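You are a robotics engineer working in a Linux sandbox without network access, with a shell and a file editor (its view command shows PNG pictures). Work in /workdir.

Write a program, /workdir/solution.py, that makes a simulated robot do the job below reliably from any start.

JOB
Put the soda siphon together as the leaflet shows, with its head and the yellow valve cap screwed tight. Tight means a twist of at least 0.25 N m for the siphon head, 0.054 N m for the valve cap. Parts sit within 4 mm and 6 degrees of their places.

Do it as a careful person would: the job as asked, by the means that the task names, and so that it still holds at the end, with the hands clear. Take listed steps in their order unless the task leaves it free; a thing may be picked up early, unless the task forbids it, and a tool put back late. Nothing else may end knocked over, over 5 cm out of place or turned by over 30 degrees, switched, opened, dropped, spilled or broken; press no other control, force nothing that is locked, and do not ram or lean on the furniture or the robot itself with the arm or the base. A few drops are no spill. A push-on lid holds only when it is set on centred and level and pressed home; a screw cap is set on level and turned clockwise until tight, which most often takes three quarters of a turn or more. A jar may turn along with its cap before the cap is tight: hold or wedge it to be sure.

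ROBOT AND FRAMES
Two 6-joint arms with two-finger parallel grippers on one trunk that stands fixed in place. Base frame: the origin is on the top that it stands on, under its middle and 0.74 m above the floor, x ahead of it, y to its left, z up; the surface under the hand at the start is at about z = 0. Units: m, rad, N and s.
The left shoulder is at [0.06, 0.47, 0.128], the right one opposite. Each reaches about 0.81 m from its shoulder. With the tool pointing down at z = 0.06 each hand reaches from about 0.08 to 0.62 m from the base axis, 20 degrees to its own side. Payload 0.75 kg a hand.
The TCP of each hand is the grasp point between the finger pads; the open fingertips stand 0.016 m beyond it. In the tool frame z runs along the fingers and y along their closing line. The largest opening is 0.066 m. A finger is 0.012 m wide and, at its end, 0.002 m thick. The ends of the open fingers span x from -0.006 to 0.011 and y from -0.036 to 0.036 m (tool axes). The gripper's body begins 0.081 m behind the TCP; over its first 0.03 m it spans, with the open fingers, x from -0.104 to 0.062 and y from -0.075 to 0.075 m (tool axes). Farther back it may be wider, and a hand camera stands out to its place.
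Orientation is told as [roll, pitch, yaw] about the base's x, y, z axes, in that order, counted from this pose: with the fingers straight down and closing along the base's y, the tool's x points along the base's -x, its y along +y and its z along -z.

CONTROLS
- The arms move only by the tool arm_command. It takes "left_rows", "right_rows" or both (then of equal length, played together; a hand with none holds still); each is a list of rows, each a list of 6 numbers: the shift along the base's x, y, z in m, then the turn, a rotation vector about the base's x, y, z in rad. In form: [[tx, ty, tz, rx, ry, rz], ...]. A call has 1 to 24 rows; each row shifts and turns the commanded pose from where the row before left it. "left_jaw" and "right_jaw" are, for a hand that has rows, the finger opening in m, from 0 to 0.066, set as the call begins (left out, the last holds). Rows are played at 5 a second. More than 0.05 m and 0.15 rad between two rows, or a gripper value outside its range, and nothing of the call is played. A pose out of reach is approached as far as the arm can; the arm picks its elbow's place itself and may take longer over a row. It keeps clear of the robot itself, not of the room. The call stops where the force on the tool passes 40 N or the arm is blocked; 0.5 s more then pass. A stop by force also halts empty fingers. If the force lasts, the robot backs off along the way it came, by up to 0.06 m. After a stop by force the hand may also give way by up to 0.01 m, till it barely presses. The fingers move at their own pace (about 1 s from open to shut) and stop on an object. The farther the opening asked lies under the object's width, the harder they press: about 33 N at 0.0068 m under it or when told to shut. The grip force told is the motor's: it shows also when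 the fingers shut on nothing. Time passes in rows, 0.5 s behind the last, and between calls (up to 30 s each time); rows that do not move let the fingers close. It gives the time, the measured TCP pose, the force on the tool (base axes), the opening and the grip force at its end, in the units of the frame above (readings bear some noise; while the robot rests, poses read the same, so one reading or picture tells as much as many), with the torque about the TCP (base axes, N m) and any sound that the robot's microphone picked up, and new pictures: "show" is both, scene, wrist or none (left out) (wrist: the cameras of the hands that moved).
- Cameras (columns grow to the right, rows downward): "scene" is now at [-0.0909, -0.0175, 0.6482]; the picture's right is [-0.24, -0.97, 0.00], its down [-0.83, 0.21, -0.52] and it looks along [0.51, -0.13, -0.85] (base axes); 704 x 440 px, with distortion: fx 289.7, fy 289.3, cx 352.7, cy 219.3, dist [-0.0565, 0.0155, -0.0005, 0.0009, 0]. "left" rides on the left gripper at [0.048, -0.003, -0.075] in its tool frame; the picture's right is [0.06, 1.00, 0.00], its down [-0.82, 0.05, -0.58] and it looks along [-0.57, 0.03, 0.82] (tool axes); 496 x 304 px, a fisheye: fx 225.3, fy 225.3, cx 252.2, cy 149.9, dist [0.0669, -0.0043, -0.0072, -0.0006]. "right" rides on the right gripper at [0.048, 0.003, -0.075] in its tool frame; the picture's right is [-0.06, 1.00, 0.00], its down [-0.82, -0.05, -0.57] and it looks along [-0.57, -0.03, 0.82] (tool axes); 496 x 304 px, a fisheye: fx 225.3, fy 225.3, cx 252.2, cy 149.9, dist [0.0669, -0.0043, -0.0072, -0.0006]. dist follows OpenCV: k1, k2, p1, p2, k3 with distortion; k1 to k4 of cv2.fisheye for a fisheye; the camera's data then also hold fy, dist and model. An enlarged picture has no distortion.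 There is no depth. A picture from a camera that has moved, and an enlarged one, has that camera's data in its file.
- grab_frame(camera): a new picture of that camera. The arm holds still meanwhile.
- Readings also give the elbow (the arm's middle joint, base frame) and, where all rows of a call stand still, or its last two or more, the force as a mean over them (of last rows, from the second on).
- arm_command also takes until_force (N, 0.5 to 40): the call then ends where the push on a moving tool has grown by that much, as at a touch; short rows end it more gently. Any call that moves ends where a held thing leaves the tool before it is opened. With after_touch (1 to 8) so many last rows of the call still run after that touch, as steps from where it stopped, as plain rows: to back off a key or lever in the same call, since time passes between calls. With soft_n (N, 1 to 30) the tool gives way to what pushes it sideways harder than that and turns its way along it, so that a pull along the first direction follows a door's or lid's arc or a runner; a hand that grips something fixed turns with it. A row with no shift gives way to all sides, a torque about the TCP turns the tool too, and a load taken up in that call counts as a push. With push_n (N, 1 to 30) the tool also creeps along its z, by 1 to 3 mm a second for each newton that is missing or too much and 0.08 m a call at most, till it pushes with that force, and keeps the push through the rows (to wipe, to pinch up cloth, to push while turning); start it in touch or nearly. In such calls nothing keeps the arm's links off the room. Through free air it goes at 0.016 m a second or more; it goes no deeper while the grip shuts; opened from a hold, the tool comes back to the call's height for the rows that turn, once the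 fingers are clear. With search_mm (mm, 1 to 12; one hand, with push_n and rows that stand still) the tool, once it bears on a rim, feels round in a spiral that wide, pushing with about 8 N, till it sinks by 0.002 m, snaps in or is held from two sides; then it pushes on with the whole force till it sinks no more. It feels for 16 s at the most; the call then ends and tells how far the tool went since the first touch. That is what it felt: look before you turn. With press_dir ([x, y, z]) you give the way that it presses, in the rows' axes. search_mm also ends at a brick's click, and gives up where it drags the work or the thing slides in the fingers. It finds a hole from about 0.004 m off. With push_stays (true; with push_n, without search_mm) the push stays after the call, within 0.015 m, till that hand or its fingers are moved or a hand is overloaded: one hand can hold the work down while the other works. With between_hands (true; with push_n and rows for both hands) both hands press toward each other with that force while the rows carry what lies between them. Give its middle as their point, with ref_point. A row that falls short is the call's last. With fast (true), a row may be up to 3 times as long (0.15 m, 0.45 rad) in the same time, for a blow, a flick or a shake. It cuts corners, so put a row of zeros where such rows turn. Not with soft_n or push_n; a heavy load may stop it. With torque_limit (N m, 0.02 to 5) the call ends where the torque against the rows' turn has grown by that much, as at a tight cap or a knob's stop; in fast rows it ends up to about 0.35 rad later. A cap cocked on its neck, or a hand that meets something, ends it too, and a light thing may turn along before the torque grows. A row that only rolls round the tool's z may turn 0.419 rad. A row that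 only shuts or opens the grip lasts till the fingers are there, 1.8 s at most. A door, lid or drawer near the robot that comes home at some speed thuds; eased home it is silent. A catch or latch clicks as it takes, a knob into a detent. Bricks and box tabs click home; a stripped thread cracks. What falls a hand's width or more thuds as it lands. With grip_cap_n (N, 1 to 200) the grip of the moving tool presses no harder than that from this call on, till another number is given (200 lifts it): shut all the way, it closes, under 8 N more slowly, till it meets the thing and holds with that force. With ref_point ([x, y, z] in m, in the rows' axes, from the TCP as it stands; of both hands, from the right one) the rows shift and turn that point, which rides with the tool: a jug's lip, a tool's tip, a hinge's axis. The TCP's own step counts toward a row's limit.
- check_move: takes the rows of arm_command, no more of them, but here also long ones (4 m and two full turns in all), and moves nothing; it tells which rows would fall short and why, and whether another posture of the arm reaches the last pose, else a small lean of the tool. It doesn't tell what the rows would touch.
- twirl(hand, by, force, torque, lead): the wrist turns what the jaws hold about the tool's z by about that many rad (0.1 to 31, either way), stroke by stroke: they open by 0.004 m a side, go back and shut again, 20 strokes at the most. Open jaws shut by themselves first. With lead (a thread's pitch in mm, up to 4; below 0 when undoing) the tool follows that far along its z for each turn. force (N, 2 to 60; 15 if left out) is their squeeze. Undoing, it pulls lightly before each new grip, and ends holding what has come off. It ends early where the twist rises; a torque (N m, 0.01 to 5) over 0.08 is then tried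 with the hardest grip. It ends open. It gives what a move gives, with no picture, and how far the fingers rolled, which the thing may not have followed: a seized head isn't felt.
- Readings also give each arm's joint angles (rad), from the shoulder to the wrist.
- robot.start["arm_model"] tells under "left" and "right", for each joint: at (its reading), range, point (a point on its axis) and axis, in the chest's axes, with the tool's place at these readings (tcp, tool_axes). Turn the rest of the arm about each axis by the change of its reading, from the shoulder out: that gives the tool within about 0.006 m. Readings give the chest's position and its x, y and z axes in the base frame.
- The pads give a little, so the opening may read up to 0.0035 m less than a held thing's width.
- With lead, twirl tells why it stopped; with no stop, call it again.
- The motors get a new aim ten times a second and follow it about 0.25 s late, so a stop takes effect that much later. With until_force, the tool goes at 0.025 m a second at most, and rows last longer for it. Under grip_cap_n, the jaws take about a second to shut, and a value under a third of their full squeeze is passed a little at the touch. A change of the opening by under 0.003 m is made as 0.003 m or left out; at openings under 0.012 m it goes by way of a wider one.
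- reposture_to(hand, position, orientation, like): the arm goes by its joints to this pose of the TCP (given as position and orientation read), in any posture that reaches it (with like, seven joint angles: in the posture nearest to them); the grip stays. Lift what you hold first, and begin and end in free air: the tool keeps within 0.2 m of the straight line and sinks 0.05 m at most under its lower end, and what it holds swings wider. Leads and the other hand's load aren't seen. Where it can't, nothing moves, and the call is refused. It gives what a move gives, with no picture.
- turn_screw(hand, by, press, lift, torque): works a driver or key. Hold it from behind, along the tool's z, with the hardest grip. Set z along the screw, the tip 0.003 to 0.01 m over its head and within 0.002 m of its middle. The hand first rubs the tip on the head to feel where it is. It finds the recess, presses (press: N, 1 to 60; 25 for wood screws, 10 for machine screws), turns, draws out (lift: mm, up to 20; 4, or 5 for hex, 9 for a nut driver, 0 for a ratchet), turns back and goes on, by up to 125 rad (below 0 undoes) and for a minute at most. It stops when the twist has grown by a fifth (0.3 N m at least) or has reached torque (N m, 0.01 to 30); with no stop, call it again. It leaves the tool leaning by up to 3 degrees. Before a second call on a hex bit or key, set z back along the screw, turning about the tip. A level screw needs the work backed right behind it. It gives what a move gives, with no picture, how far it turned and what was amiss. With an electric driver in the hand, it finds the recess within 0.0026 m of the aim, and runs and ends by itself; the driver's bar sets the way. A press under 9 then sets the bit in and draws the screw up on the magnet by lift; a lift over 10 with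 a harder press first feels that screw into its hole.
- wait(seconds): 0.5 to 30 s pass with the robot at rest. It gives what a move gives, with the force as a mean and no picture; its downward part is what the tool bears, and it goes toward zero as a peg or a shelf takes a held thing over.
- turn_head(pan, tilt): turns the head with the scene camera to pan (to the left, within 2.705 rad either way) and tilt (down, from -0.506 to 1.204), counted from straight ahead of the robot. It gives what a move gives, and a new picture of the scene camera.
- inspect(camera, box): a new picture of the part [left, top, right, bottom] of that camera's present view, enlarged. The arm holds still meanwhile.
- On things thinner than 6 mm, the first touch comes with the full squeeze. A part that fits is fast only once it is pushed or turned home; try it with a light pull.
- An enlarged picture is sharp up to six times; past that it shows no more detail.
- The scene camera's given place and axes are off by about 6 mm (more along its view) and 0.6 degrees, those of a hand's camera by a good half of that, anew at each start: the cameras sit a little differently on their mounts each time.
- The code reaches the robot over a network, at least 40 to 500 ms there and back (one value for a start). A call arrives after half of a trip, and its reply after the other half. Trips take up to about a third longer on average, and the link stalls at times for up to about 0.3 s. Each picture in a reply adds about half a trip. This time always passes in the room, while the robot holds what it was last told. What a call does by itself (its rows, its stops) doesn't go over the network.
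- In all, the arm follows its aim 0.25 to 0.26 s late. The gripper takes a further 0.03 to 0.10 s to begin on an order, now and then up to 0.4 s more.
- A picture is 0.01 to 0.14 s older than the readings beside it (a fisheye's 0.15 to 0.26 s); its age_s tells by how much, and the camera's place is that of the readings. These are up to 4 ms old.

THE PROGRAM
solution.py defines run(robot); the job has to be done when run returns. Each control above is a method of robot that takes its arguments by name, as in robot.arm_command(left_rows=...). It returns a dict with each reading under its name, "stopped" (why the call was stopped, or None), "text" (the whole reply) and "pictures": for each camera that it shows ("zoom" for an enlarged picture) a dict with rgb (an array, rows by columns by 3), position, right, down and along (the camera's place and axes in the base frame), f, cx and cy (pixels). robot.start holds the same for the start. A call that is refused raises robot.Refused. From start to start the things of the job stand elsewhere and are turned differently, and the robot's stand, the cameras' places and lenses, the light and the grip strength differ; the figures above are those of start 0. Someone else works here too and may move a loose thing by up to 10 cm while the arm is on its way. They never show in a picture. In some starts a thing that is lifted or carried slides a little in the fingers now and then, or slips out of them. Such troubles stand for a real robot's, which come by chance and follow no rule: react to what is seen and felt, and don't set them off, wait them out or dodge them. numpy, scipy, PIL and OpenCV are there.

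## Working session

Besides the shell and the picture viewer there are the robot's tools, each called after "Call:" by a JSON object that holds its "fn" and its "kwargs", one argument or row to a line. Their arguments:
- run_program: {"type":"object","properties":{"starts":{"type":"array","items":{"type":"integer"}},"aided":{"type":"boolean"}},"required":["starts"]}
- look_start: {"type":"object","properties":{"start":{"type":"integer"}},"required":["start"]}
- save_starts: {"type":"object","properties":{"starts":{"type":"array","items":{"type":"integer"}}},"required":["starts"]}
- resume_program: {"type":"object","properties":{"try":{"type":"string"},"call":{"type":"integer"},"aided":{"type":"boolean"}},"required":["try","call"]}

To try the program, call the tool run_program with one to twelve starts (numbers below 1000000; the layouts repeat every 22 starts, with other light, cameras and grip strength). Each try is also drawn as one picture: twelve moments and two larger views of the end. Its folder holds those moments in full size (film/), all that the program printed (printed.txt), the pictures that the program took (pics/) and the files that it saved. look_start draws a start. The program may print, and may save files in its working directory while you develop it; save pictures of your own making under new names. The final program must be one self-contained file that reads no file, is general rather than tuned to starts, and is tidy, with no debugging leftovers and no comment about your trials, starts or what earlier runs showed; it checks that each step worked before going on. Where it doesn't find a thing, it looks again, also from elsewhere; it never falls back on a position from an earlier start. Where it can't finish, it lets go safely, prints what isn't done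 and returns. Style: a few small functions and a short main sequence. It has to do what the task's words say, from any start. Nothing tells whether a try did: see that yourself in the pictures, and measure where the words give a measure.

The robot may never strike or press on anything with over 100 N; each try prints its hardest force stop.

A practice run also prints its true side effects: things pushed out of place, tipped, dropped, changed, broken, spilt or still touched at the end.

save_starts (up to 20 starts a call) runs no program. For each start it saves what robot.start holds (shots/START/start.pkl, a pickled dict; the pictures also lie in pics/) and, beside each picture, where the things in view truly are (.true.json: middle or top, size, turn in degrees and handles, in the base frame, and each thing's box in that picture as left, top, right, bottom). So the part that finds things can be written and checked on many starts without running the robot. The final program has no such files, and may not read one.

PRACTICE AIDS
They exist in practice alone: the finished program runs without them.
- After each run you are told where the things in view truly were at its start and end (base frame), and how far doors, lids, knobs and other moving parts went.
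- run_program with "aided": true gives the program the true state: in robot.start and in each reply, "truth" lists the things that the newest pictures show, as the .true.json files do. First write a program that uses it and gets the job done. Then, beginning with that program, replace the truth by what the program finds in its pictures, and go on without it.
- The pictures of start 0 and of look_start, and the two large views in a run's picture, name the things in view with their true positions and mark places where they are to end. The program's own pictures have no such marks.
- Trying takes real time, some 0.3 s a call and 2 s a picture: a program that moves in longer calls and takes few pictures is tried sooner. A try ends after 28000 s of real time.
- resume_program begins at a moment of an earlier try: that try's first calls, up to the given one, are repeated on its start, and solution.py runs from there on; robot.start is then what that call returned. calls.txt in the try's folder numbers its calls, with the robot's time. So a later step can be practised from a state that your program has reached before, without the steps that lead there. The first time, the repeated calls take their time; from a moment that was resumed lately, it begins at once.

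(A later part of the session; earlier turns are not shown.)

```bash
cd /workdir && cat src/e_job.py
```

```text
# ---------------------------------------------------------------- taking and placing

TILTS = -0.7, -0.45, -0.2, 0., 0.25, 0.5, 0.75, 0.95  # the tilts of the tool that the table allows
SIDEWAYS = 1.2, 1.4, 1.6, -1.2, -1.4, -1.6, -1.8  # tilts of the tool against the axis of a part that lies
DETOUR = 18  # the cost of putting a part down and taking it anew

# A way to take a part: the tool's pose in the part's frame, the height at which it holds the part,
# and whether the part can go on to its seat like that.
Grip = namedtuple('Grip', 'cost arm pose hold proper')


def grip_pose(part, hold, axes):
    """The tool's pose in the part's frame."""
    return Pose(axes, hold*Z - axes @ part.pad)


def backed(pose, distance):
    return pose.moved(distance*(0.2*Z - pose.z))


def seat_of(part, below):
    """Where a part's origin belongs, on the axis of a thing below it."""
    return below.pose((part.seat - below.level)*Z)


def rise(part):
    return part.pose.p[2] - part.seat


def overreach(cell, places):
    """By how much a bottle at these places would be too far for the right hand to work on its top."""
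    return norm((places - cell.right.shoulder)[..., :2]) - 0.435


def can_turn(cell, arm, part, grip):
    """Whether an arm can screw a part on with that grip."""
    return part.pitch > 0 and arm is cell.right and grip.z[2] < -0.985 and overreach(cell, cell.bottle.pose.p) < 0.003


def placing(cell, arm, part, below, grip):
    """The best way round to hold a part over its seat: its cost, and the part's pose on the seat."""
    seats, obstacles = [Pose(rotation(spin*Z), seat_of(part, below)) for spin in SPINS], cell.obstacles(arm, [part], False)
    costs = sum(cell.awkward(arm.bare(part.width), [seat.moved(lift*Z) @ grip for seat in seats], obstacles)
                for lift in (last_lift(part, grip) + 0.005, part.entry + 0.015))
    if can_turn(cell, arm, part, grip):
        costs += [2*abs(arm.solve(seat @ grip)[5] + STROKE) for seat in seats]
    return costs.min(), seats[costs.argmin()]


def last_lift(part, grip):
    """The height over its seat at which a part is let go: more, where the fingers are under the face that it sits on."""
    hold = grip(part.pad)[2]
    return part.lifts[-1] if hold > -0.005 else 0.016 - hold


def proper_grips(cell, arm, part, below):
    """Grips with which a part can go on to its seat; with nothing named below it, grips to work it where it is."""
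    upright = part.up[2] > 0.9
    hold, tilts = (part.hold, part.tilts) if part.up[2] > 0.5 else (part.flank, SIDEWAYS)
    for rank, tilt in enumerate(tilts[:1 if part.pitch and not below else None]):
        grips, cost = [grip_pose(part, hold, tool_axes(spin, tilt)) for spin in SPINS], 0.3*rank
        if below and not can_turn(cell, arm, part, grips[0]):
            cost += placing(cell, arm, part, below, grips[0])[0] + (20*upright if part.pitch else 6*(arm is cell.right))
        for spin, grip in zip(SPINS, grips):
            at_lever = 32*np.sin(spin)**4 + 2*np.sin(spin)**2 if hold == part.hold and not part.shape.round else 0
            if upright or part.pose.R[2] @ grip.z < -0.55:
                yield Grip(cost + at_lever, arm, grip, hold, True)


def makeshift_grips(arm, part):
    """Grips from above that serve to move a part to a free place, and to turn it to one of its resting tilts."""
    uprights = np.array([tool_axes(0, tilt)[2] for tilt in TILTS])
    for (rank, hold), spin, tilt, lean in product(enumerate(part.holds), SPINS, TILTS, (0, -0.3, 0.3)):
        axes = part.pose.R.T @ tool_axes(spin, tilt) @ rotation(lean*X)
        missing, skew = part.unrest(uprights @ axes[2]).min(), abs(axes[2, 1])
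        span = np.max(np.minimum(np.abs(part.shape.corners - [0, hold]), 0.035) @ [np.sqrt(abs(1 - skew**2)), skew])
        cost = DETOUR*(1 + part.detours) + rank + 20*missing + 10*skew**2 + 1000*max(span - part.opening/2 + 0.002, 0)
        yield Grip(cost, arm, grip_pose(part, hold, axes), hold, False)


def rated(cell, part, grips):
    """One arm's grips, each lifted clear of what the part rests on, and with the cost of getting there added."""
    arm, floor, poses, costs = grips[0].arm, part.pose.p[2] - part.depth(part.pose.R[2]), [], []
    for grip in grips:
        pose = part.pose @ grip.pose
        lift = max(floor + 0.0015 + abs(pose.R[2, 1])*part.opening/2 - pose(FINGER[:4]*MM)[:, 2].min(), 0)
        snagged = sum(squeeze(norm(pose.p - snag.p)/0.04 + norm((pose.R - snag.R).ravel()), 1, 1) for snag in cell.snags)
        poses.append(pose.moved(lift*Z))
        costs.append(grip.cost + 30*pose.R[2, 1]**2 + 800*lift + 30*snagged)
    obstacles = cell.obstacles(arm, [part], with_other=part is cell.bottle)
    costs += sum(cell.awkward(arm.bare(part.opening), [backed(pose, back) for pose in poses], obstacles) for back in (0, .03, .06))
    return [grip._replace(cost=cost, pose=part.pose.inv() @ pose) for grip, cost, pose in zip(grips, costs, poses)]


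def choose_grip(cell, arms, part, below=None):
    """The best proper grip for any of these arms, unless a loose part is so hard to take that a makeshift one pays."""
    proper = [grips for arm in arms if (grips := [*proper_grips(cell, arm, part, below)])]
    least = min((grip.cost for grips in proper for grip in grips), default=0)
    options = [grip._replace(cost=grip.cost - least) for grips in proper for grip in rated(cell, part, grips)]
    if part.holds and part.is_loose() and all(grip.cost > DETOUR for grip in options):
        options += [grip for arm in arms for grip in rated(cell, part, [*makeshift_grips(arm, part)])]
    return min(options, key=lambda grip: grip.cost)


def look(cell, cameras, thing, points, radius):
    """Looks for a thing where it is expected and, failing that, all around there."""
    if not any(cell.observe(cameras, [thing], points, radius, afresh) for afresh in (False, True)):
        raise Setback(f'the {thing.name} is not where it was seen')


def look_at(cell, arm, part):
    points = part.pose(np.outer([part.held, min(part.shape.height - 0.015, part.held + 0.045)], Z))
    look(cell, [arm.camera], part, points, min(part.shape.radius + 0.014, 0.033))


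def grasp(cell, part, grip):
    """Closes in on a part under the hand's camera and takes hold of it. A grip that fails is remembered as a snag."""
    arm, part.held = grip.arm, grip.hold
    cell.snags.append(part.pose @ grip.pose)
    arm.jaws(part.opening)
    cell.travel(arm, backed(part.pose @ grip.pose, 0.065 if part.pose.p[2] < 0.25 else 0.028))
    for back, step in ((0.025, 7*MM), (0., 3*MM), (0., 3*MM)):
        look_at(cell, arm, part)
        if arm.glide(backed(part.pose @ grip.pose, back), step=step, give=6*MM + step) > 0.01:
            raise Setback(f'the hand does not get to the {part.name}')
    clamp(arm, part, 0.84*part.width if grip.hold == part.hold else EMPTY)
    cell.snags.pop()


def clamp(arm, part, least):
    arm.jaws(0., grip_cap_n=part.force)
    if arm.width < least:
        raise Setback(f'the fingers missed the {part.name}')


def let_go(arm, part, distance):
    arm.jaws(min(OPEN, arm.width + 0.019))
    arm.load, part.squash = None, np.eye(3)
    arm.move(backed(arm.pose, distance))


def fetch(cell, part, below):
    """Lifts a part from where it is; gives the arm that has it."""
    if part.parent in cell.arms:
        return part.parent
    grip = choose_grip(cell, cell.arms, part, below)
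    if part.is_loose() and (part.pitch or grip.cost > 10) and make_room(cell, part):
        grip = choose_grip(cell, cell.arms, part, below)
    if grip.cost > 150:
        cell.dead_ends += 1
        raise Setback(f'no hand can get at the {part.name}')
    arm, depth = grip.arm, part.entry - rise(part) if part.parent else part.sunk + part.depth(Z)
    cell.park(cell.other(arm))
    grasp(cell, part, grip)
    part.put(part.pose, arm)
    if part.name == 'sealing ring':
        part.squash = np.eye(3) - min(1 - (arm.width + 0.0004)/0.035, 0.2)*np.outer(part.local.R[1], part.local.R[1])
    arm.load, part.sunk, part.handled, part.chances = part, -1., True, 3*grip.proper
    if arm.glide(arm.pose.moved((max(depth, 0) + 0.015)*Z), step=5*MM, give=0.015) > 0.007:
        raise Setback(f'the {part.name} does not come up')
    seen = attempt(look_at, cell, arm, part)
    if not grip.proper:
        put_down(cell, arm)
    if not (seen and grip.proper):
        raise Setback(f'the {part.name} has to be taken anew')
    return arm


def put_down(cell, arm):
    """Lowers the part in the hand onto a free place till it touches, as near to a resting tilt as the hand allows:
    the first time close by, after that toward the other arm."""
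    part, grip, obstacles = arm.load, arm.load.local.inv(), cell.obstacles(arm)
    rests = [Pose(R, part.depth(R[2])*Z) for R in (tool_axes(0, tilt) @ part.local.R for tilt in np.arange(-1.2, 1.2, 0.03))]
    rest = min(rests, key=lambda pose: part.unrest(pose.z[2]) - 100*min(*placed(pose @ grip, HAND_BALLS) @ [0, 0, 1, -1], 0))
    places = np.repeat([*product(np.arange(0.1, 0.4, 0.04), np.arange(-0.32, 0.33, 0.04), [0])], 18, axis=0)
    poses = [Pose(rotation(spin*Z), place) @ rest @ grip for place, spin in zip(places, np.resize(SPINS[::2], len(places)))]
    costs = sum(cell.awkward(arm, [pose.moved(lift*Z) for pose in poses], obstacles) for lift in (0.015, 0.06))
    costs += 30*squeeze(gaps(np.c_[places, 0*costs], cell.clutter([part])), 0.13, 2)
    costs += 15*norm(places - cell.other(arm).shoulder) if part.detours else 3*norm(places - part.pose.p)
    part.detours += 1
    cell.travel(arm, poses[costs.argmin()].moved(0.06*Z))
    arm.glide(poses[costs.argmin()].moved(-0.006*Z), step=4*MM, give=6*MM)
    part.put(None)
    let_go(arm, part, 0.05)


def watch(cell, arm, hand, tilt):
    """Sets an arm's camera to look at the bottle's neck from the side, clear of the other hand at that pose."""
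    other = cell.other(arm)
    obstacles = np.vstack([cell.obstacles(arm), other.balls(other.solve(hand)[None])[0]])
    poses = [Pose(tool_axes(spin, tilt), cell.bottle.pose.p + 0.28*Z) for spin in SPINS]
    poses = [pose.moved(-0.12*unit(pose.z*[1, 1, 0])) for pose in poses]
    arm.jaws(OPEN)
    cell.travel(arm, poses[np.argmin(cell.awkward(arm, poses, obstacles) + [0.3*abs(pose.z @ hand.z - 0.5) for pose in poses])])
    look(cell, [arm.camera], cell.bottle, cell.bottle.pose([0.2*Z]), 0.05)


def look_around(cell, part, below):
    """Looks from all sides at a held part and at where it is to go in; one camera at least has to show both."""
    mouth = seat_of(part, below) + (part.entry - part.depth(Z))*Z
    for afresh in False, True:
        seen = cell.observe(cell.cameras, [cell.bottle, part], [mouth - 0.015*Z, mouth + 0.025*Z], 0.035, afresh)
        if any(part in shown and shown & {below, cell.bottle} for shown in seen) or rise(part) < part.entry:
            return
    raise Setback(f'the cameras do not show the {part.name} over the {below.name}')


def lined_up(cell, part, below, lift):
    """The tool's pose for a held part at lift over its seat."""
    pose = part.upright(seat_of(part, below if part.entry - lift < 0.03 else cell.bottle) + lift*Z) @ part.local.inv()
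    part.parent.check_reach(pose)
    return pose


def check_way_up(cell, part):
    """Tells from above which way up a part is held: as it lay, its two ends may have looked alike."""
    flipped = part.pose @ Pose(rotation(np.pi*X), part.shape.height*Z)
    if view := cell.scene.zoom(part.pose([0*Z]), 0.04):
        same, other = (search(view, cell.subject(cell.scene, part).at(pose), 3*MM, 0.04) for pose in (part.pose, flipped))
        if other.score > SURE and richer(same, other) is other:
            part.put(flipped, part.parent)
            part.held = part.shape.height - part.held


def set_on(cell, arm, part, below):
    """Carries the held part to the bottle and lowers it into its place, watched by the other hand's camera."""
    grip = part.local.inv()
    seat = placing(cell, arm, part, below, grip)[1]
    cell.travel(arm, seat.moved((part.entry + (0.016 if part.pitch else 0.03))*Z) @ grip)
    watch(cell, cell.other(arm), seat @ grip, -1.9 if part.pitch else 0.7)
    look_at(cell, arm, part)
    look_around(cell, part, below)
    arm.move(lined_up(cell, part, below, part.entry + 0.012))
    look_around(cell, part, below)
    last = last_lift(part, part.local.inv())
    for lift in (part.entry + 0.006, *part.lifts[:-1], last, last, last):
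        step = (3 if part.entry - lift < 0.02 or part.pitch else 6)*MM
        arm.glide(lined_up(cell, part, below, lift), part.local(-min(part.entry, lift)*Z), step, 3*MM + step)
        look_around(cell, part, below)
        if lift == last and rise(part) < min(last + 0.007, part.entry - 0.0015):
            return
    if part.up[2] < 0.9:
        check_way_up(cell, part)
    raise Setback(f'the {part.name} does not go down into its place')


def expect_seated(cell, part, below):
    part.up, part.squash = Z, np.eye(3)
    part.put(part.upright(seat_of(part, below)), cell.bottle)


def shows_on_bottle(cell, part):
    looks = (cell.observe(cell.cameras, [cell.bottle], part.pose([0*Z]), 0.04, afresh) for afresh in (False, True))
    return any(part in shown and rise(part) > -0.0026 for seen in looks for shown in seen)


def is_seated(cell, part):
    error = part.pose - part.upright(seat_of(part, cell.bottle))
    return norm(error[:3]*[1, 1, 1.4]) < 0.0036 and norm(error[3:]) < 0.08


def stack(cell, part, below):
    arm = fetch(cell, part, below)
    set_on(cell, arm, part, below)
    expect_seated(cell, part, below)
    let_go(arm, part, 0.04)


# ---------------------------------------------------------------- screwing

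STROKE = 2.8


def hold_bottle(cell, shift=0*Z):
    """Takes the bottle's neck in the left hand, in a way that also suits after that shift."""
    grips = [*proper_grips(cell, cell.left, cell.bottle, None)]
    for way in shift, -shift:
        cell.shift_bottle(way)
        grips = rated(cell, cell.bottle, grips)
    grasp(cell, cell.bottle, min(grips, key=lambda grip: grip.cost))


def make_room(cell, part):
    """If need be, carries the bottle to a free place close by where a hand can get at a loose part or else where
    the right hand can work on the bottle's top; gives whether it did."""
    bottle, arm = cell.bottle, cell.left
    shifts = np.array(sorted(product(*[np.linspace(-0.15, 0.15, 61)]*2, [0]), key=norm))
    places, loose = bottle.pose.p + shifts, cell.clutter([thing for thing in cell.things if thing is bottle or thing.parent])
    fault = overreach(cell, places) if part.parent else 0.133 - norm((places - part.pose.p)[:, :2])
    room = [gaps(np.c_[places - back*shifts + 0.03*Z, 0*fault + 0.046], loose) for back in (0, 0.5)]
    costs = 30*np.maximum(fault + 0.012, 0) + 6*norm(shifts) + (places[:, 0] < 0.125) + (room[0] < 0.02) + 3*(np.minimum(*room) < 0)
    shift = shifts[costs.argmin()]
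    if fault[0] < 0 or not shift.any():
        return False
    cell.park(cell.right)
    hold_bottle(cell, shift)
    start = arm.pose
    arm.glide(start.moved(0.01*Z), give=0.03)
    arm.glide(start.moved(0.01*Z + shift), step=5*MM, give=0.03)
    arm.glide(start.moved(shift - 0.001*Z))
    cell.shift_bottle(shift)
    let_go(arm, bottle, 0.06)
    return True


def wind_back(arm, part):
    """Lets go of a threaded part, turns the hand back as far as it can, over a lever if there is one, and grips anew."""
    start = Pose(rotation(arc(arm.pose.z, -Z)) @ arm.pose.R, part.pose.p + (part.hold + part.pad[2])*Z)
    angles = np.linspace(arm.q[5] + STROKE, -1, 70)
    angle = next(a for a in angles if part.shape.round or abs(part.pose.R[:, 0] @ start.R @ rotation(-a*Z) @ Y) < 0.5)
    goal = start @ Pose(rotation(-angle*Z))
    arm.jaws(min(OPEN, part.width + 0.018))
    if not part.shape.round:
        arm.move(start.moved(0.052*Z), 0.012)
    arm.roll(-angle, 0.125)
    if not part.shape.round:
        arm.move(goal.moved(0.008*Z), 0.012)
    arm.glide(goal)
    clamp(arm, part, 0.84*part.width)


def twist(arm):
    return arm.reply[arm.side + '_wrist_torque'][2]


def is_sliding(arm, part):
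    return arm.width < part.width - 0.0035


def pull_tight(arm, part):
    """Goes on turning in small steps, and a few more once it is tight, unless the twist is ample or the fingers slide;
    gives whether it got tight."""
    twists, peak, steps = [0, 0, 0], 0, 24
    while steps and arm.aim[5] < STROKE + 0.15 and peak < part.ample and not is_sliding(arm, part):
        arm.drive([arm.aim + np.r_[np.zeros(5), 0.007 + 0.04*part.ample]]*2)
        twists.append(twist(arm))
        peak = max(peak, np.mean(twists[-3:]))
        steps = min(steps - 1, 4) if peak >= part.tight else steps - 1
    return peak >= part.tight


def stroke(arm, part):
    """Turns a threaded part as far as the wrist goes; gives whether it got tight."""
    while (angle := min(STROKE - arm.aim[5], 1.9)) > 0.01:
        free = arm.roll(angle, 0.08, part.pitch*angle/(2*np.pi), torque_limit=0.03 + 0.3*part.ample)
        if (not free or twist(arm) > 0.1 + 0.2*part.ample) and pull_tight(arm, part):
            return True
        if is_sliding(arm, part):
            raise Setback(f'the fingers slid off the {part.name}')
    return False


def tighten(cell, arm, part, below):
    for count in range(10):
        if count or norm(arc(arm.pose.z, -Z)) > 0.06:
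            wind_back(arm, part)
        angle, height, held = arm.q[5], rise(part), arm.pose.inv() @ part.pose
        part.wound = stroke(arm, part)
        height = 0 if part.wound else max(height - part.pitch*(arm.q[5] - angle)/(2*np.pi), 0)
        cell.shift_bottle((arm.pose(held.p) - seat_of(part, below))*[1, 1, 0])
        part.put(part.at(arm.pose @ held).upright(seat_of(part, below) + height*Z), cell.bottle)
        if part.wound:
            return
    raise Setback(f'the {part.name} does not get tight')


def start_thread(cell, part, below):
    """Sets a threaded part on its thread; gives whether the hand still holds it and can turn it."""
    arm = fetch(cell, part, below)
    ready = can_turn(cell, arm, part, part.local.inv())
    set_on(cell, arm, part, below)
    arm.load, part.up = None, Z
    part.put(part.pose, cell.bottle)
    if not ready:
        let_go(arm, part, 0.05)
    return ready


def screw(cell, part, below):
    arm, part.wound = cell.right, False
    if part.parent is cell.bottle or not start_thread(cell, part, below):
        make_room(cell, part)
        cell.park(cell.left)
        grasp(cell, part, choose_grip(cell, [arm], part))
    hold_bottle(cell)
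    tighten(cell, arm, part, below)
    let_go(arm, part, 0.02 if part.shape.round else 0.055)
    let_go(cell.left, cell.bottle, 0.07)


# ---------------------------------------------------------------- finding things, and getting over setbacks

def attempt(action, cell, *arguments):
    """Does something; gives whether it went through."""
    try:
        action(cell, *arguments)
        return True
    except (Setback, cell.robot.Refused) as setback:
        print(f'Setback: {setback}.')
        return False


def get_ready(cell):
    for arm in cell.arms:
        arm.move(Pose(DOWN, arm.pose.p - 0.03*X + 0.03*np.sign(arm.shoulder[1])*Y), 0.02)
        cell.park(arm)
        arm.calibrate()


def back_off(cell):
    """Gets both hands clear of everything; a part that is still held stays in the hand."""
    reply = cell.robot.wait(seconds=2)
    for arm in cell.right, cell.left:
        arm.read(reply)
        if (part := arm.load) and arm.width < EMPTY:
            arm.load, over_bottle = None, norm((part.pose.p - cell.bottle.pose.p)[:2]) < 0.08
            expect_seated(cell, part, cell.bottle)
            if not over_bottle:
                part.put(None)
        if arm.load:
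            arm.glide(arm.pose.moved(np.clip(part.seat + part.entry + 0.012 - part.pose.p[2], 0, part.entry + 0.012)*Z), step=6*MM)
        elif gaps(np.r_[arm.pose.p, 0][None], cell.obstacles(arm))[0] < 0.012:
            arm.jaws(OPEN)
            arm.move(backed(arm.pose, 0.04))
    for arm in cell.arms:
        cell.park(arm)


def clear_hands(cell):
    back_off(cell)
    for arm in cell.arms:
        if arm.load:
            put_down(cell, arm)
            cell.park(arm)


def seek(cell, thing):
    for arm, spin in product(cell.arms, (0, 1.5, -1.5)):
        if not arm.load:
            arm.jaws(OPEN)
            cell.travel(arm, Pose(tool_axes(spin, 0), [0.15, 0.55*arm.shoulder[1], 0.3]))
            found = cell.locate(arm.camera, thing)
            cell.park(arm)
            if found:
                return
    cell.dead_ends += 1
    raise Setback(f'the {thing.name} is nowhere to be seen')


def find(cell, thing):
    """Looks for a thing on the table with the scene camera; gives whether it was found."""
    stayed = thing.pose and cell.observe([cell.scene], [thing], thing.pose([thing.mark[0]*Z]), 2*thing.mark[1], True)
    return stayed or cell.locate(cell.scene, thing)


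def shows_over_seat(cell, part, below):
    """Whether a part shows on its seat or, caught on its way down, somewhat over it."""
    for lift in np.arange(0, part.entry, 0.035)[:2]:
        part.put(part.upright(seat_of(part, below) + lift*Z), cell.bottle)
        if shows_on_bottle(cell, part):
            return True
    return False


def find_on_bottle(cell, part, below):
    """Looks from two sides whether a part is on the bottle, however it is turned there; if not, it counts as lost."""
    for arm, tilt in (cell.left, -1.9), (cell.right, 0.7):
        expect_seated(cell, part, below)
        if not part.shape.round and (view := cell.scene.zoom(part.pose([0.04*Z]), 0.07)):
            trials = [scatter(view, part.at(part.pose.moved(0.003*Z, spin*Z)), 0.01, 0, 4, 2) for spin in SPINS]
            part.put(part.at(max(sum(trials, []), key=lambda trial: trial[0])[1]).upright(part.pose.p), cell.bottle)
        watch(cell, arm, cell.other(arm).pose, tilt)
        shown = shows_over_seat(cell, part, below)
        cell.park(arm)
        if shown:
            return
    part.put(None)


def survey(cell, part, below):
    """Starts over: finds everything anew and frees the hands, unless the part is well held and has chances left."""
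    held = part.parent in cell.arms and part.parent.width > EMPTY
    part.chances -= 1
    (clear_hands if held and (part.chances < 0 or not attempt(look_at, cell, part.parent, part)) else back_off)(cell)
    if not find(cell, cell.bottle):
        seek(cell, cell.bottle)
    if part.parent is cell.bottle:
        find_on_bottle(cell, part, below)
    for thing in sorted(cell.things[1:], key=lambda thing: -thing.level - thing.shape.height):
        if not (thing.parent or find(cell, thing)) and thing is part:
            seek(cell, part)
    cell.place_block()


def fit_part(cell, part, below, afresh):
    if afresh or not (cell.bottle.pose and part.pose):
        survey(cell, part, below)
    if part.pitch and not part.wound or part.parent is not cell.bottle or not is_seated(cell, part):
        (screw if part.pitch else stack)(cell, part, below)
    if not (shows_on_bottle(cell, part) and is_seated(cell, part)):
        raise Setback(f'the {part.name} is not seen in its place')
    part.level, part.fitted, part.tracked = part.seat, True, False


def run(robot):
    cell = Cell(robot)
    bottle, sleeve, ring, tube, head, cap = cell.things
    any(attempt(get_ready, cell) for _ in range(2))
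    for part, below in (sleeve, bottle), (ring, sleeve), (tube, ring), (head, bottle), (cap, head):
        if not any(attempt(fit_part, cell, part, below, number > 0) for number in range(14) if cell.dead_ends < 2):
            print('Not fitted:', ', '.join(thing.name for thing in cell.things[1:] if not thing.fitted))
            break
    any(attempt(clear_hands, cell) for _ in range(2))
```

```bash
cd /workdir && cat src/c_arm.py
```

```text
# ---------------------------------------------------------------- arms

AXES = np.array([Z, Y, Y, Z, Y, Z])
LINKS = np.array([0*Z, 0.06*X + 0.3*Z, 0.3*Z, 0*Z, 0.2*Z, 0*Z])
LIMITS = np.array([[-3.054, -1.815, 0.3, -3.054, -1.833, -3.054],  # the elbow is kept from going straight
                   [3.054, 1.222, 3.107, 3.054, 2.199, 3.054]])
FINE = np.array([0.3*MM, 0.3*MM, 1*MM, 0.015, 0.015, 0.015])
OPEN, EMPTY = 0.066, 0.004

# The gripper in its tool frame (mm): a finger's y counts from its pad; balls are centre and radius.
FINGER_EDGES = np.array([[(17, 20, -25), (9, 1.55, 16)], [(6, 0, 16), (-1, 0, 16)], [(-1, 0, 16), (-23.3, 6.17, -45)]])
FINGER = np.array([(9, 0, 16), (9, 2, 16), (-1, 0, 16), (-1, 2, 16), (17, 0, -25), (17, 20, -25), (-8, 20, -25),
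                   (22, 6, -80), (22, 40, -80), (-30, 6, -80), (-30, 40, -80), (-23.3, 6, -45)])
FINGER_HULLS = Hull(FINGER), Hull(FINGER*[1, -1, 1])
FINGER_BALLS = np.array([(3, 2, 9, 7), (2, 10, -20, 15), (0, 20, -52, 22)])
HAND_HULLS = [Hull([*product(*spans)]) for spans in (((-22, 22), (-75, 75), (-72, -108)), ((-28, 28), (-28, 28), (-81, -230)),
                                                     ((-104, -40), (-23, 23), (-81, -125)), ((35, 62), (-9, 9), (-70, -100)))]
FOREARM_BALLS = np.array([(0, 0, z, 40) for z in (-60, -130, -200)])
HAND_BALLS = np.array([*((0, y, -90, 25) for y in (-58, -20, 20, 58)), (46, 0, -84, 22), (-82, 0, -102, 31), (-45, 0, -102, 28),
                       (0, 0, -125, 38), (0, 0, -170, 42), (0, 0, -210, 45)])


def placed(pose, balls):
    return np.array([(*pose(np.multiply(centre, MM)), radius*MM) for *centre, radius in balls])


def eased(count):
    """Fractions of a way, for that many rows at full pace, that start and end gently."""
    count = int(1.5*count) + 1
    return (1 - np.cos(np.pi*np.arange(1, count + 1)/count))/2


def lead(q, way):
    """How far ahead of the joints the aim has to be for them to move that way."""
    stretch = max(0., q[1] + 0.4)
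    return (way*np.array([2.5, 9 + 14*stretch, 7, 4, 4, 2]) - [0, 6 + 30*stretch, 0, 0, 0, 0])*1e-3


class Arm:
    """One arm. Its soft joints are steered one by one against their friction, and what its camera shows corrects
    its readings. Poses and `joints` are the best guess at the true ones; `q` and `aim` are as read and as told."""

    def __init__(self, robot, side):
        self.robot, self.side = robot, side
        self.shoulder = np.array([0.06, 0.47 if side == 'left' else -0.47, 0.128])
        self.offset, self.q, self.travelled = np.zeros(6), np.zeros(6), 0.
        self.camera, self.mount, self.load = Camera(robot, side, robot.start['pictures'][side], self), Pose(), None
        camera = self.camera.pose
        self.read(robot.start)
        self.aim, self.mount = self.solve(Pose(DOWN, self.pose.p)), self.pose.inv() @ camera

    @property
    def joints(self):
        return self.q + self.offset

    def frames(self, q):
        """The frames at the far ends of the six links; the last one is the tool's."""
        frames = [Pose(p=self.shoulder)]
        for angle, axis, link in zip(q, AXES, LINKS):
            R = frames[-1].R @ rotation(angle*axis)
            frames.append(Pose(R, frames[-1].p + R @ link))
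        return frames[1:]

    def jacobian(self, q, point):
        frames = self.frames(q)
        axes = np.array([frame.R @ axis for frame, axis in zip(frames, AXES)])
        return np.c_[np.cross(axes, point - [self.shoulder, *(frame.p for frame in frames[:5])]), axes].T

    def solve(self, pose):
        """The joint angles for a tool pose; for one out of reach, those of the stretched arm."""
        x, y, z = pose.p - norm(LINKS[4])*pose.z - self.shoulder
        upper, fore, kink = norm(LINKS[1]), norm(LINKS[2]), np.arctan2(LINKS[1, 0], LINKS[1, 2])
        bend = np.arccos(np.clip((x*x + y*y + z*z - upper**2 - fore**2)/(2*upper*fore), -1, 1))
        lean = np.arctan2(np.hypot(x, y), z) - np.arctan2(fore*np.sin(bend), upper + fore*np.cos(bend))
        W = (rotation(np.arctan2(y, x)*Z) @ rotation((lean + bend)*Y)).T @ pose.R
        return np.array([np.arctan2(y, x), lean - kink, bend + kink, np.arctan2(W[1, 2], W[0, 2]),
                         np.arccos(np.clip(W[2, 2], -1, 1)), np.arctan2(W[2, 1], -W[2, 0])])

    def check_reach(self, pose):
        if self.solve(pose)[2] < LIMITS[0, 2] + 0.2:
            raise Setback(f'the {self.side} arm would have to stretch too far')

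    def read(self, reply):
        side = self.side
        tool = Pose(Rotation.from_euler('xyz', reply[side + '_orientation']).as_matrix() @ DOWN, reply[side + '_position'])
        q = np.delete(reply[side + '_joint angles'], 2)*([-1, 1, 1, -1, 1, -1] if side == 'left' else 1)
        weights = np.r_[1, 1, 1, .15, .15, .15]
        J = weights[:, None]*self.jacobian(q, tool.p)
        q = q + np.linalg.solve(J.T @ J + 4e-4*np.eye(6), J.T @ (weights*(tool - self.frames(q)[-1])))
        self.q, self.travelled = q, self.travelled + norm(q - self.q)
        self.reply, self.width = reply, reply[side + '_grip_width']
        self.place()

    def place(self):
        self.pose = self.frames(self.joints)[-1]
        self.camera.pose = self.pose @ self.mount
        if self.load:
            self.load.follow()

    def bare(self, width):
        """A twin with empty fingers at that opening."""
        twin = copy(self)
        twin.load, twin.width = None, width
        return twin

    def blockers(self):
        fingers = [Body(hull, self.pose @ Pose(p=side*self.width/2*Y)) for hull, side in zip(FINGER_HULLS, (1, -1))]
        return fingers + [Body(hull, self.pose) for hull in HAND_HULLS]

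    def balls(self, postures):
        """For each row of joint angles, the balls that cover forearm, hand and load."""
        finger = FINGER_BALLS + [0, self.width/2/MM, 0, 0]
        balls = np.vstack([HAND_BALLS, finger, finger*[1, -1, 1, 1]])*MM
        balls = np.vstack([balls, placed(self.load.local, self.load.balls)]) if self.load else balls
        balls, riders = np.tile(np.vstack([FOREARM_BALLS*MM, balls]), (len(postures), 1, 1)), len(FOREARM_BALLS)
        for joint in range(5, -1, -1):
            turns = Rotation.from_rotvec(np.outer(postures[:, joint], -AXES[joint])).as_matrix()
            moved = balls[:, riders*(joint > 2):, :3]
            moved[:] = (moved + LINKS[joint]) @ turns
        return balls + np.r_[self.shoulder, 0]

    def send(self, aims, **options):
        """Plays joint aims as rows; gives whether all were played. A stop, or a row that falls short, resets the aim."""
        poses = [self.frames(self.aim)[-1]]
        for aim in np.clip(aims, *(LIMITS + [[0.02], [-0.02]])):
            step = self.frames(aim)[-1] - poses[-1]
            count = 1 + int(max(norm(step[:3])/0.04, norm(step[3:])/0.13, *np.abs(aim - self.aim)/0.13))
            poses += [self.frames(q)[-1] for q in np.linspace(self.aim, aim, count + 1)[1:]]
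            self.aim = aim
        while rows := [(after - before).tolist() for before, after in zip(poses, poses[1:25])]:
            least, poses = self.width - 0.004 if self.load and not options else -1, poses[24:]
            self.read(self.robot.arm_command(**{self.side + '_rows': rows}, **options))
            astray = poses[1:] and norm(self.frames(self.q)[-1].p - poses[0].p) > 0.035
            if self.reply['stopped'] or self.width < least or astray:
                self.aim = self.q + lead(self.q, 0)
                return False
        if 'out of reach' in self.reply['text']:
            self.aim = self.q + lead(self.q, 0)
        return True

    def drive(self, aims):
        if not self.send(aims):
            raise Setback(f'the {self.side} arm was stopped ({self.reply["stopped"] or "it fell short or its load slipped"})')

    def follow(self, path):
        """Moves along a path of joint angles, with the aim so far ahead of each joint as its friction needs."""
        path = np.vstack([self.q, path - self.offset])
        ways = np.clip(np.diff(path, axis=0)*len(path)/0.004, -1, 1)
        aims = [q + lead(q, way) for q, way in zip(path, [ways[0], *ways])]
        self.drive([*aims, aims[-1], path[-1] + lead(path[-1], 0)])
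        self.aim = self.q + lead(self.q, 0)

    def line(self, start, goal, pace):
        """Joint angles along the straight way from joint angles to a tool pose, at pace (m a row)."""
        pose, path = self.frames(start)[-1], [start]
        step = goal - pose
        for share in eased(max(norm(step[:3]), norm(step[3:])/5)/pace):
            path.append(self.solve(pose.moved(share*step[:3], share*step[3:])))
        return np.unwrap(path, axis=0)[1:]

    def move(self, goal, pace=0.008):
        self.follow(self.line(self.joints, goal, pace))

    def nudge(self, change, point, way):
        """One small step of a point; gives the joints' new ways. Shoulder and elbow only turn back where it pays."""
        J, options = self.jacobian(self.joints, point)/FINE[:, None], []
        for used in product([1], [1, 0], [1, 0], [1], [1], [1]):
            step = np.linalg.solve((J*used).T @ (J*used) + 400*np.eye(6), (J*used).T @ (change/FINE))
            options.append((norm(J @ step - change/FINE)**2 + 0.8*np.sum((used*(step*way <= 0))[1:3]), step))
        step = min(options, key=lambda option: option[0])[1]
        new_way = np.clip(way + step/[4e-3, 1e-6, 1e-6, 4e-3, 4e-3, 4e-3], -1, 1)
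        self.drive([self.aim + step + lead(self.q + step, new_way) - lead(self.q, way)])
        return new_way

    def glide(self, goal, point=np.zeros(3), step=3*MM, give=9*MM):
        """Takes a point of the tool frame straight to its place in small, corrected steps.

        Ends early, and eases off, where something holds it back by `give`; gives the distance that is left."""
        along, way, slack = unit(goal(point) - self.pose(point)), np.zeros(6), self.aim - self.q - lead(self.q, 0)
        for count in range(int(1.5*norm(goal(point) - self.pose(point))/step) + 9, -1, -1):
            error = np.r_[goal(point) - self.pose(point), (goal - self.pose)[3:]]
            strain = self.aim - self.q - lead(self.q, way) - slack
            there = norm(error/FINE) < 2.2
            if there or not count or norm(self.jacobian(self.joints, self.pose(point))[:3] @ strain) > give:
                break
            far = max(error[:3] @ along - step/2, 0)
            way = self.nudge(0.6*error + np.r_[along*(min(far, step) - 0.6*far), 0, 0, 0], self.pose(point), way)
        if way.any():
            self.drive([self.q + lead(self.q, 0) + slack + strain*(1 if there else 0.3)])
        return norm(goal(point) - self.pose(point))

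    def roll(self, angle, pace, advance=0., **options):
        """Turns the wrist at pace (rad a row) while the tool goes ahead; gives whether it got all the way."""
        end = self.solve(self.frames(self.aim)[-1] @ Pose(p=advance*Z))
        end[5] = self.aim[5] + angle
        return self.send(np.linspace(self.aim, end, int(abs(angle)/pace) + 2)[1:], **options)

    def jaws(self, opening, **options):
        self.send([self.aim]*(2 + int(abs(opening - self.width)/0.012)), **{self.side + '_jaw': opening}, **options)

    def calibrate(self):
        """Finds how the camera sits on the hand from where it sees the fingers."""
        matches, camera, tool = [], self.camera.pose, self.pose
        for opening in (0.03, OPEN):
            self.jaws(opening)
            edges = FINGER_EDGES + self.width/2/MM*Y
            fingers = Body(Shape(bars=[[(*edge, 0)] for edge in (*edges, *edges*[1, -1, 1])]), tool)
            self.camera.pose = camera
            match = search(self.camera.zoom(tool([0*Z]), 0.048), fingers, 0.012, 0.012)
            if match.score > SURE:
                matches.append(match._replace(body=fingers))
        for _ in range(2):
            adjust(matches, self.camera, camera, spread(0.004, 0.007))
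        self.mount = tool.inv() @ self.camera.pose
        self.place()
```

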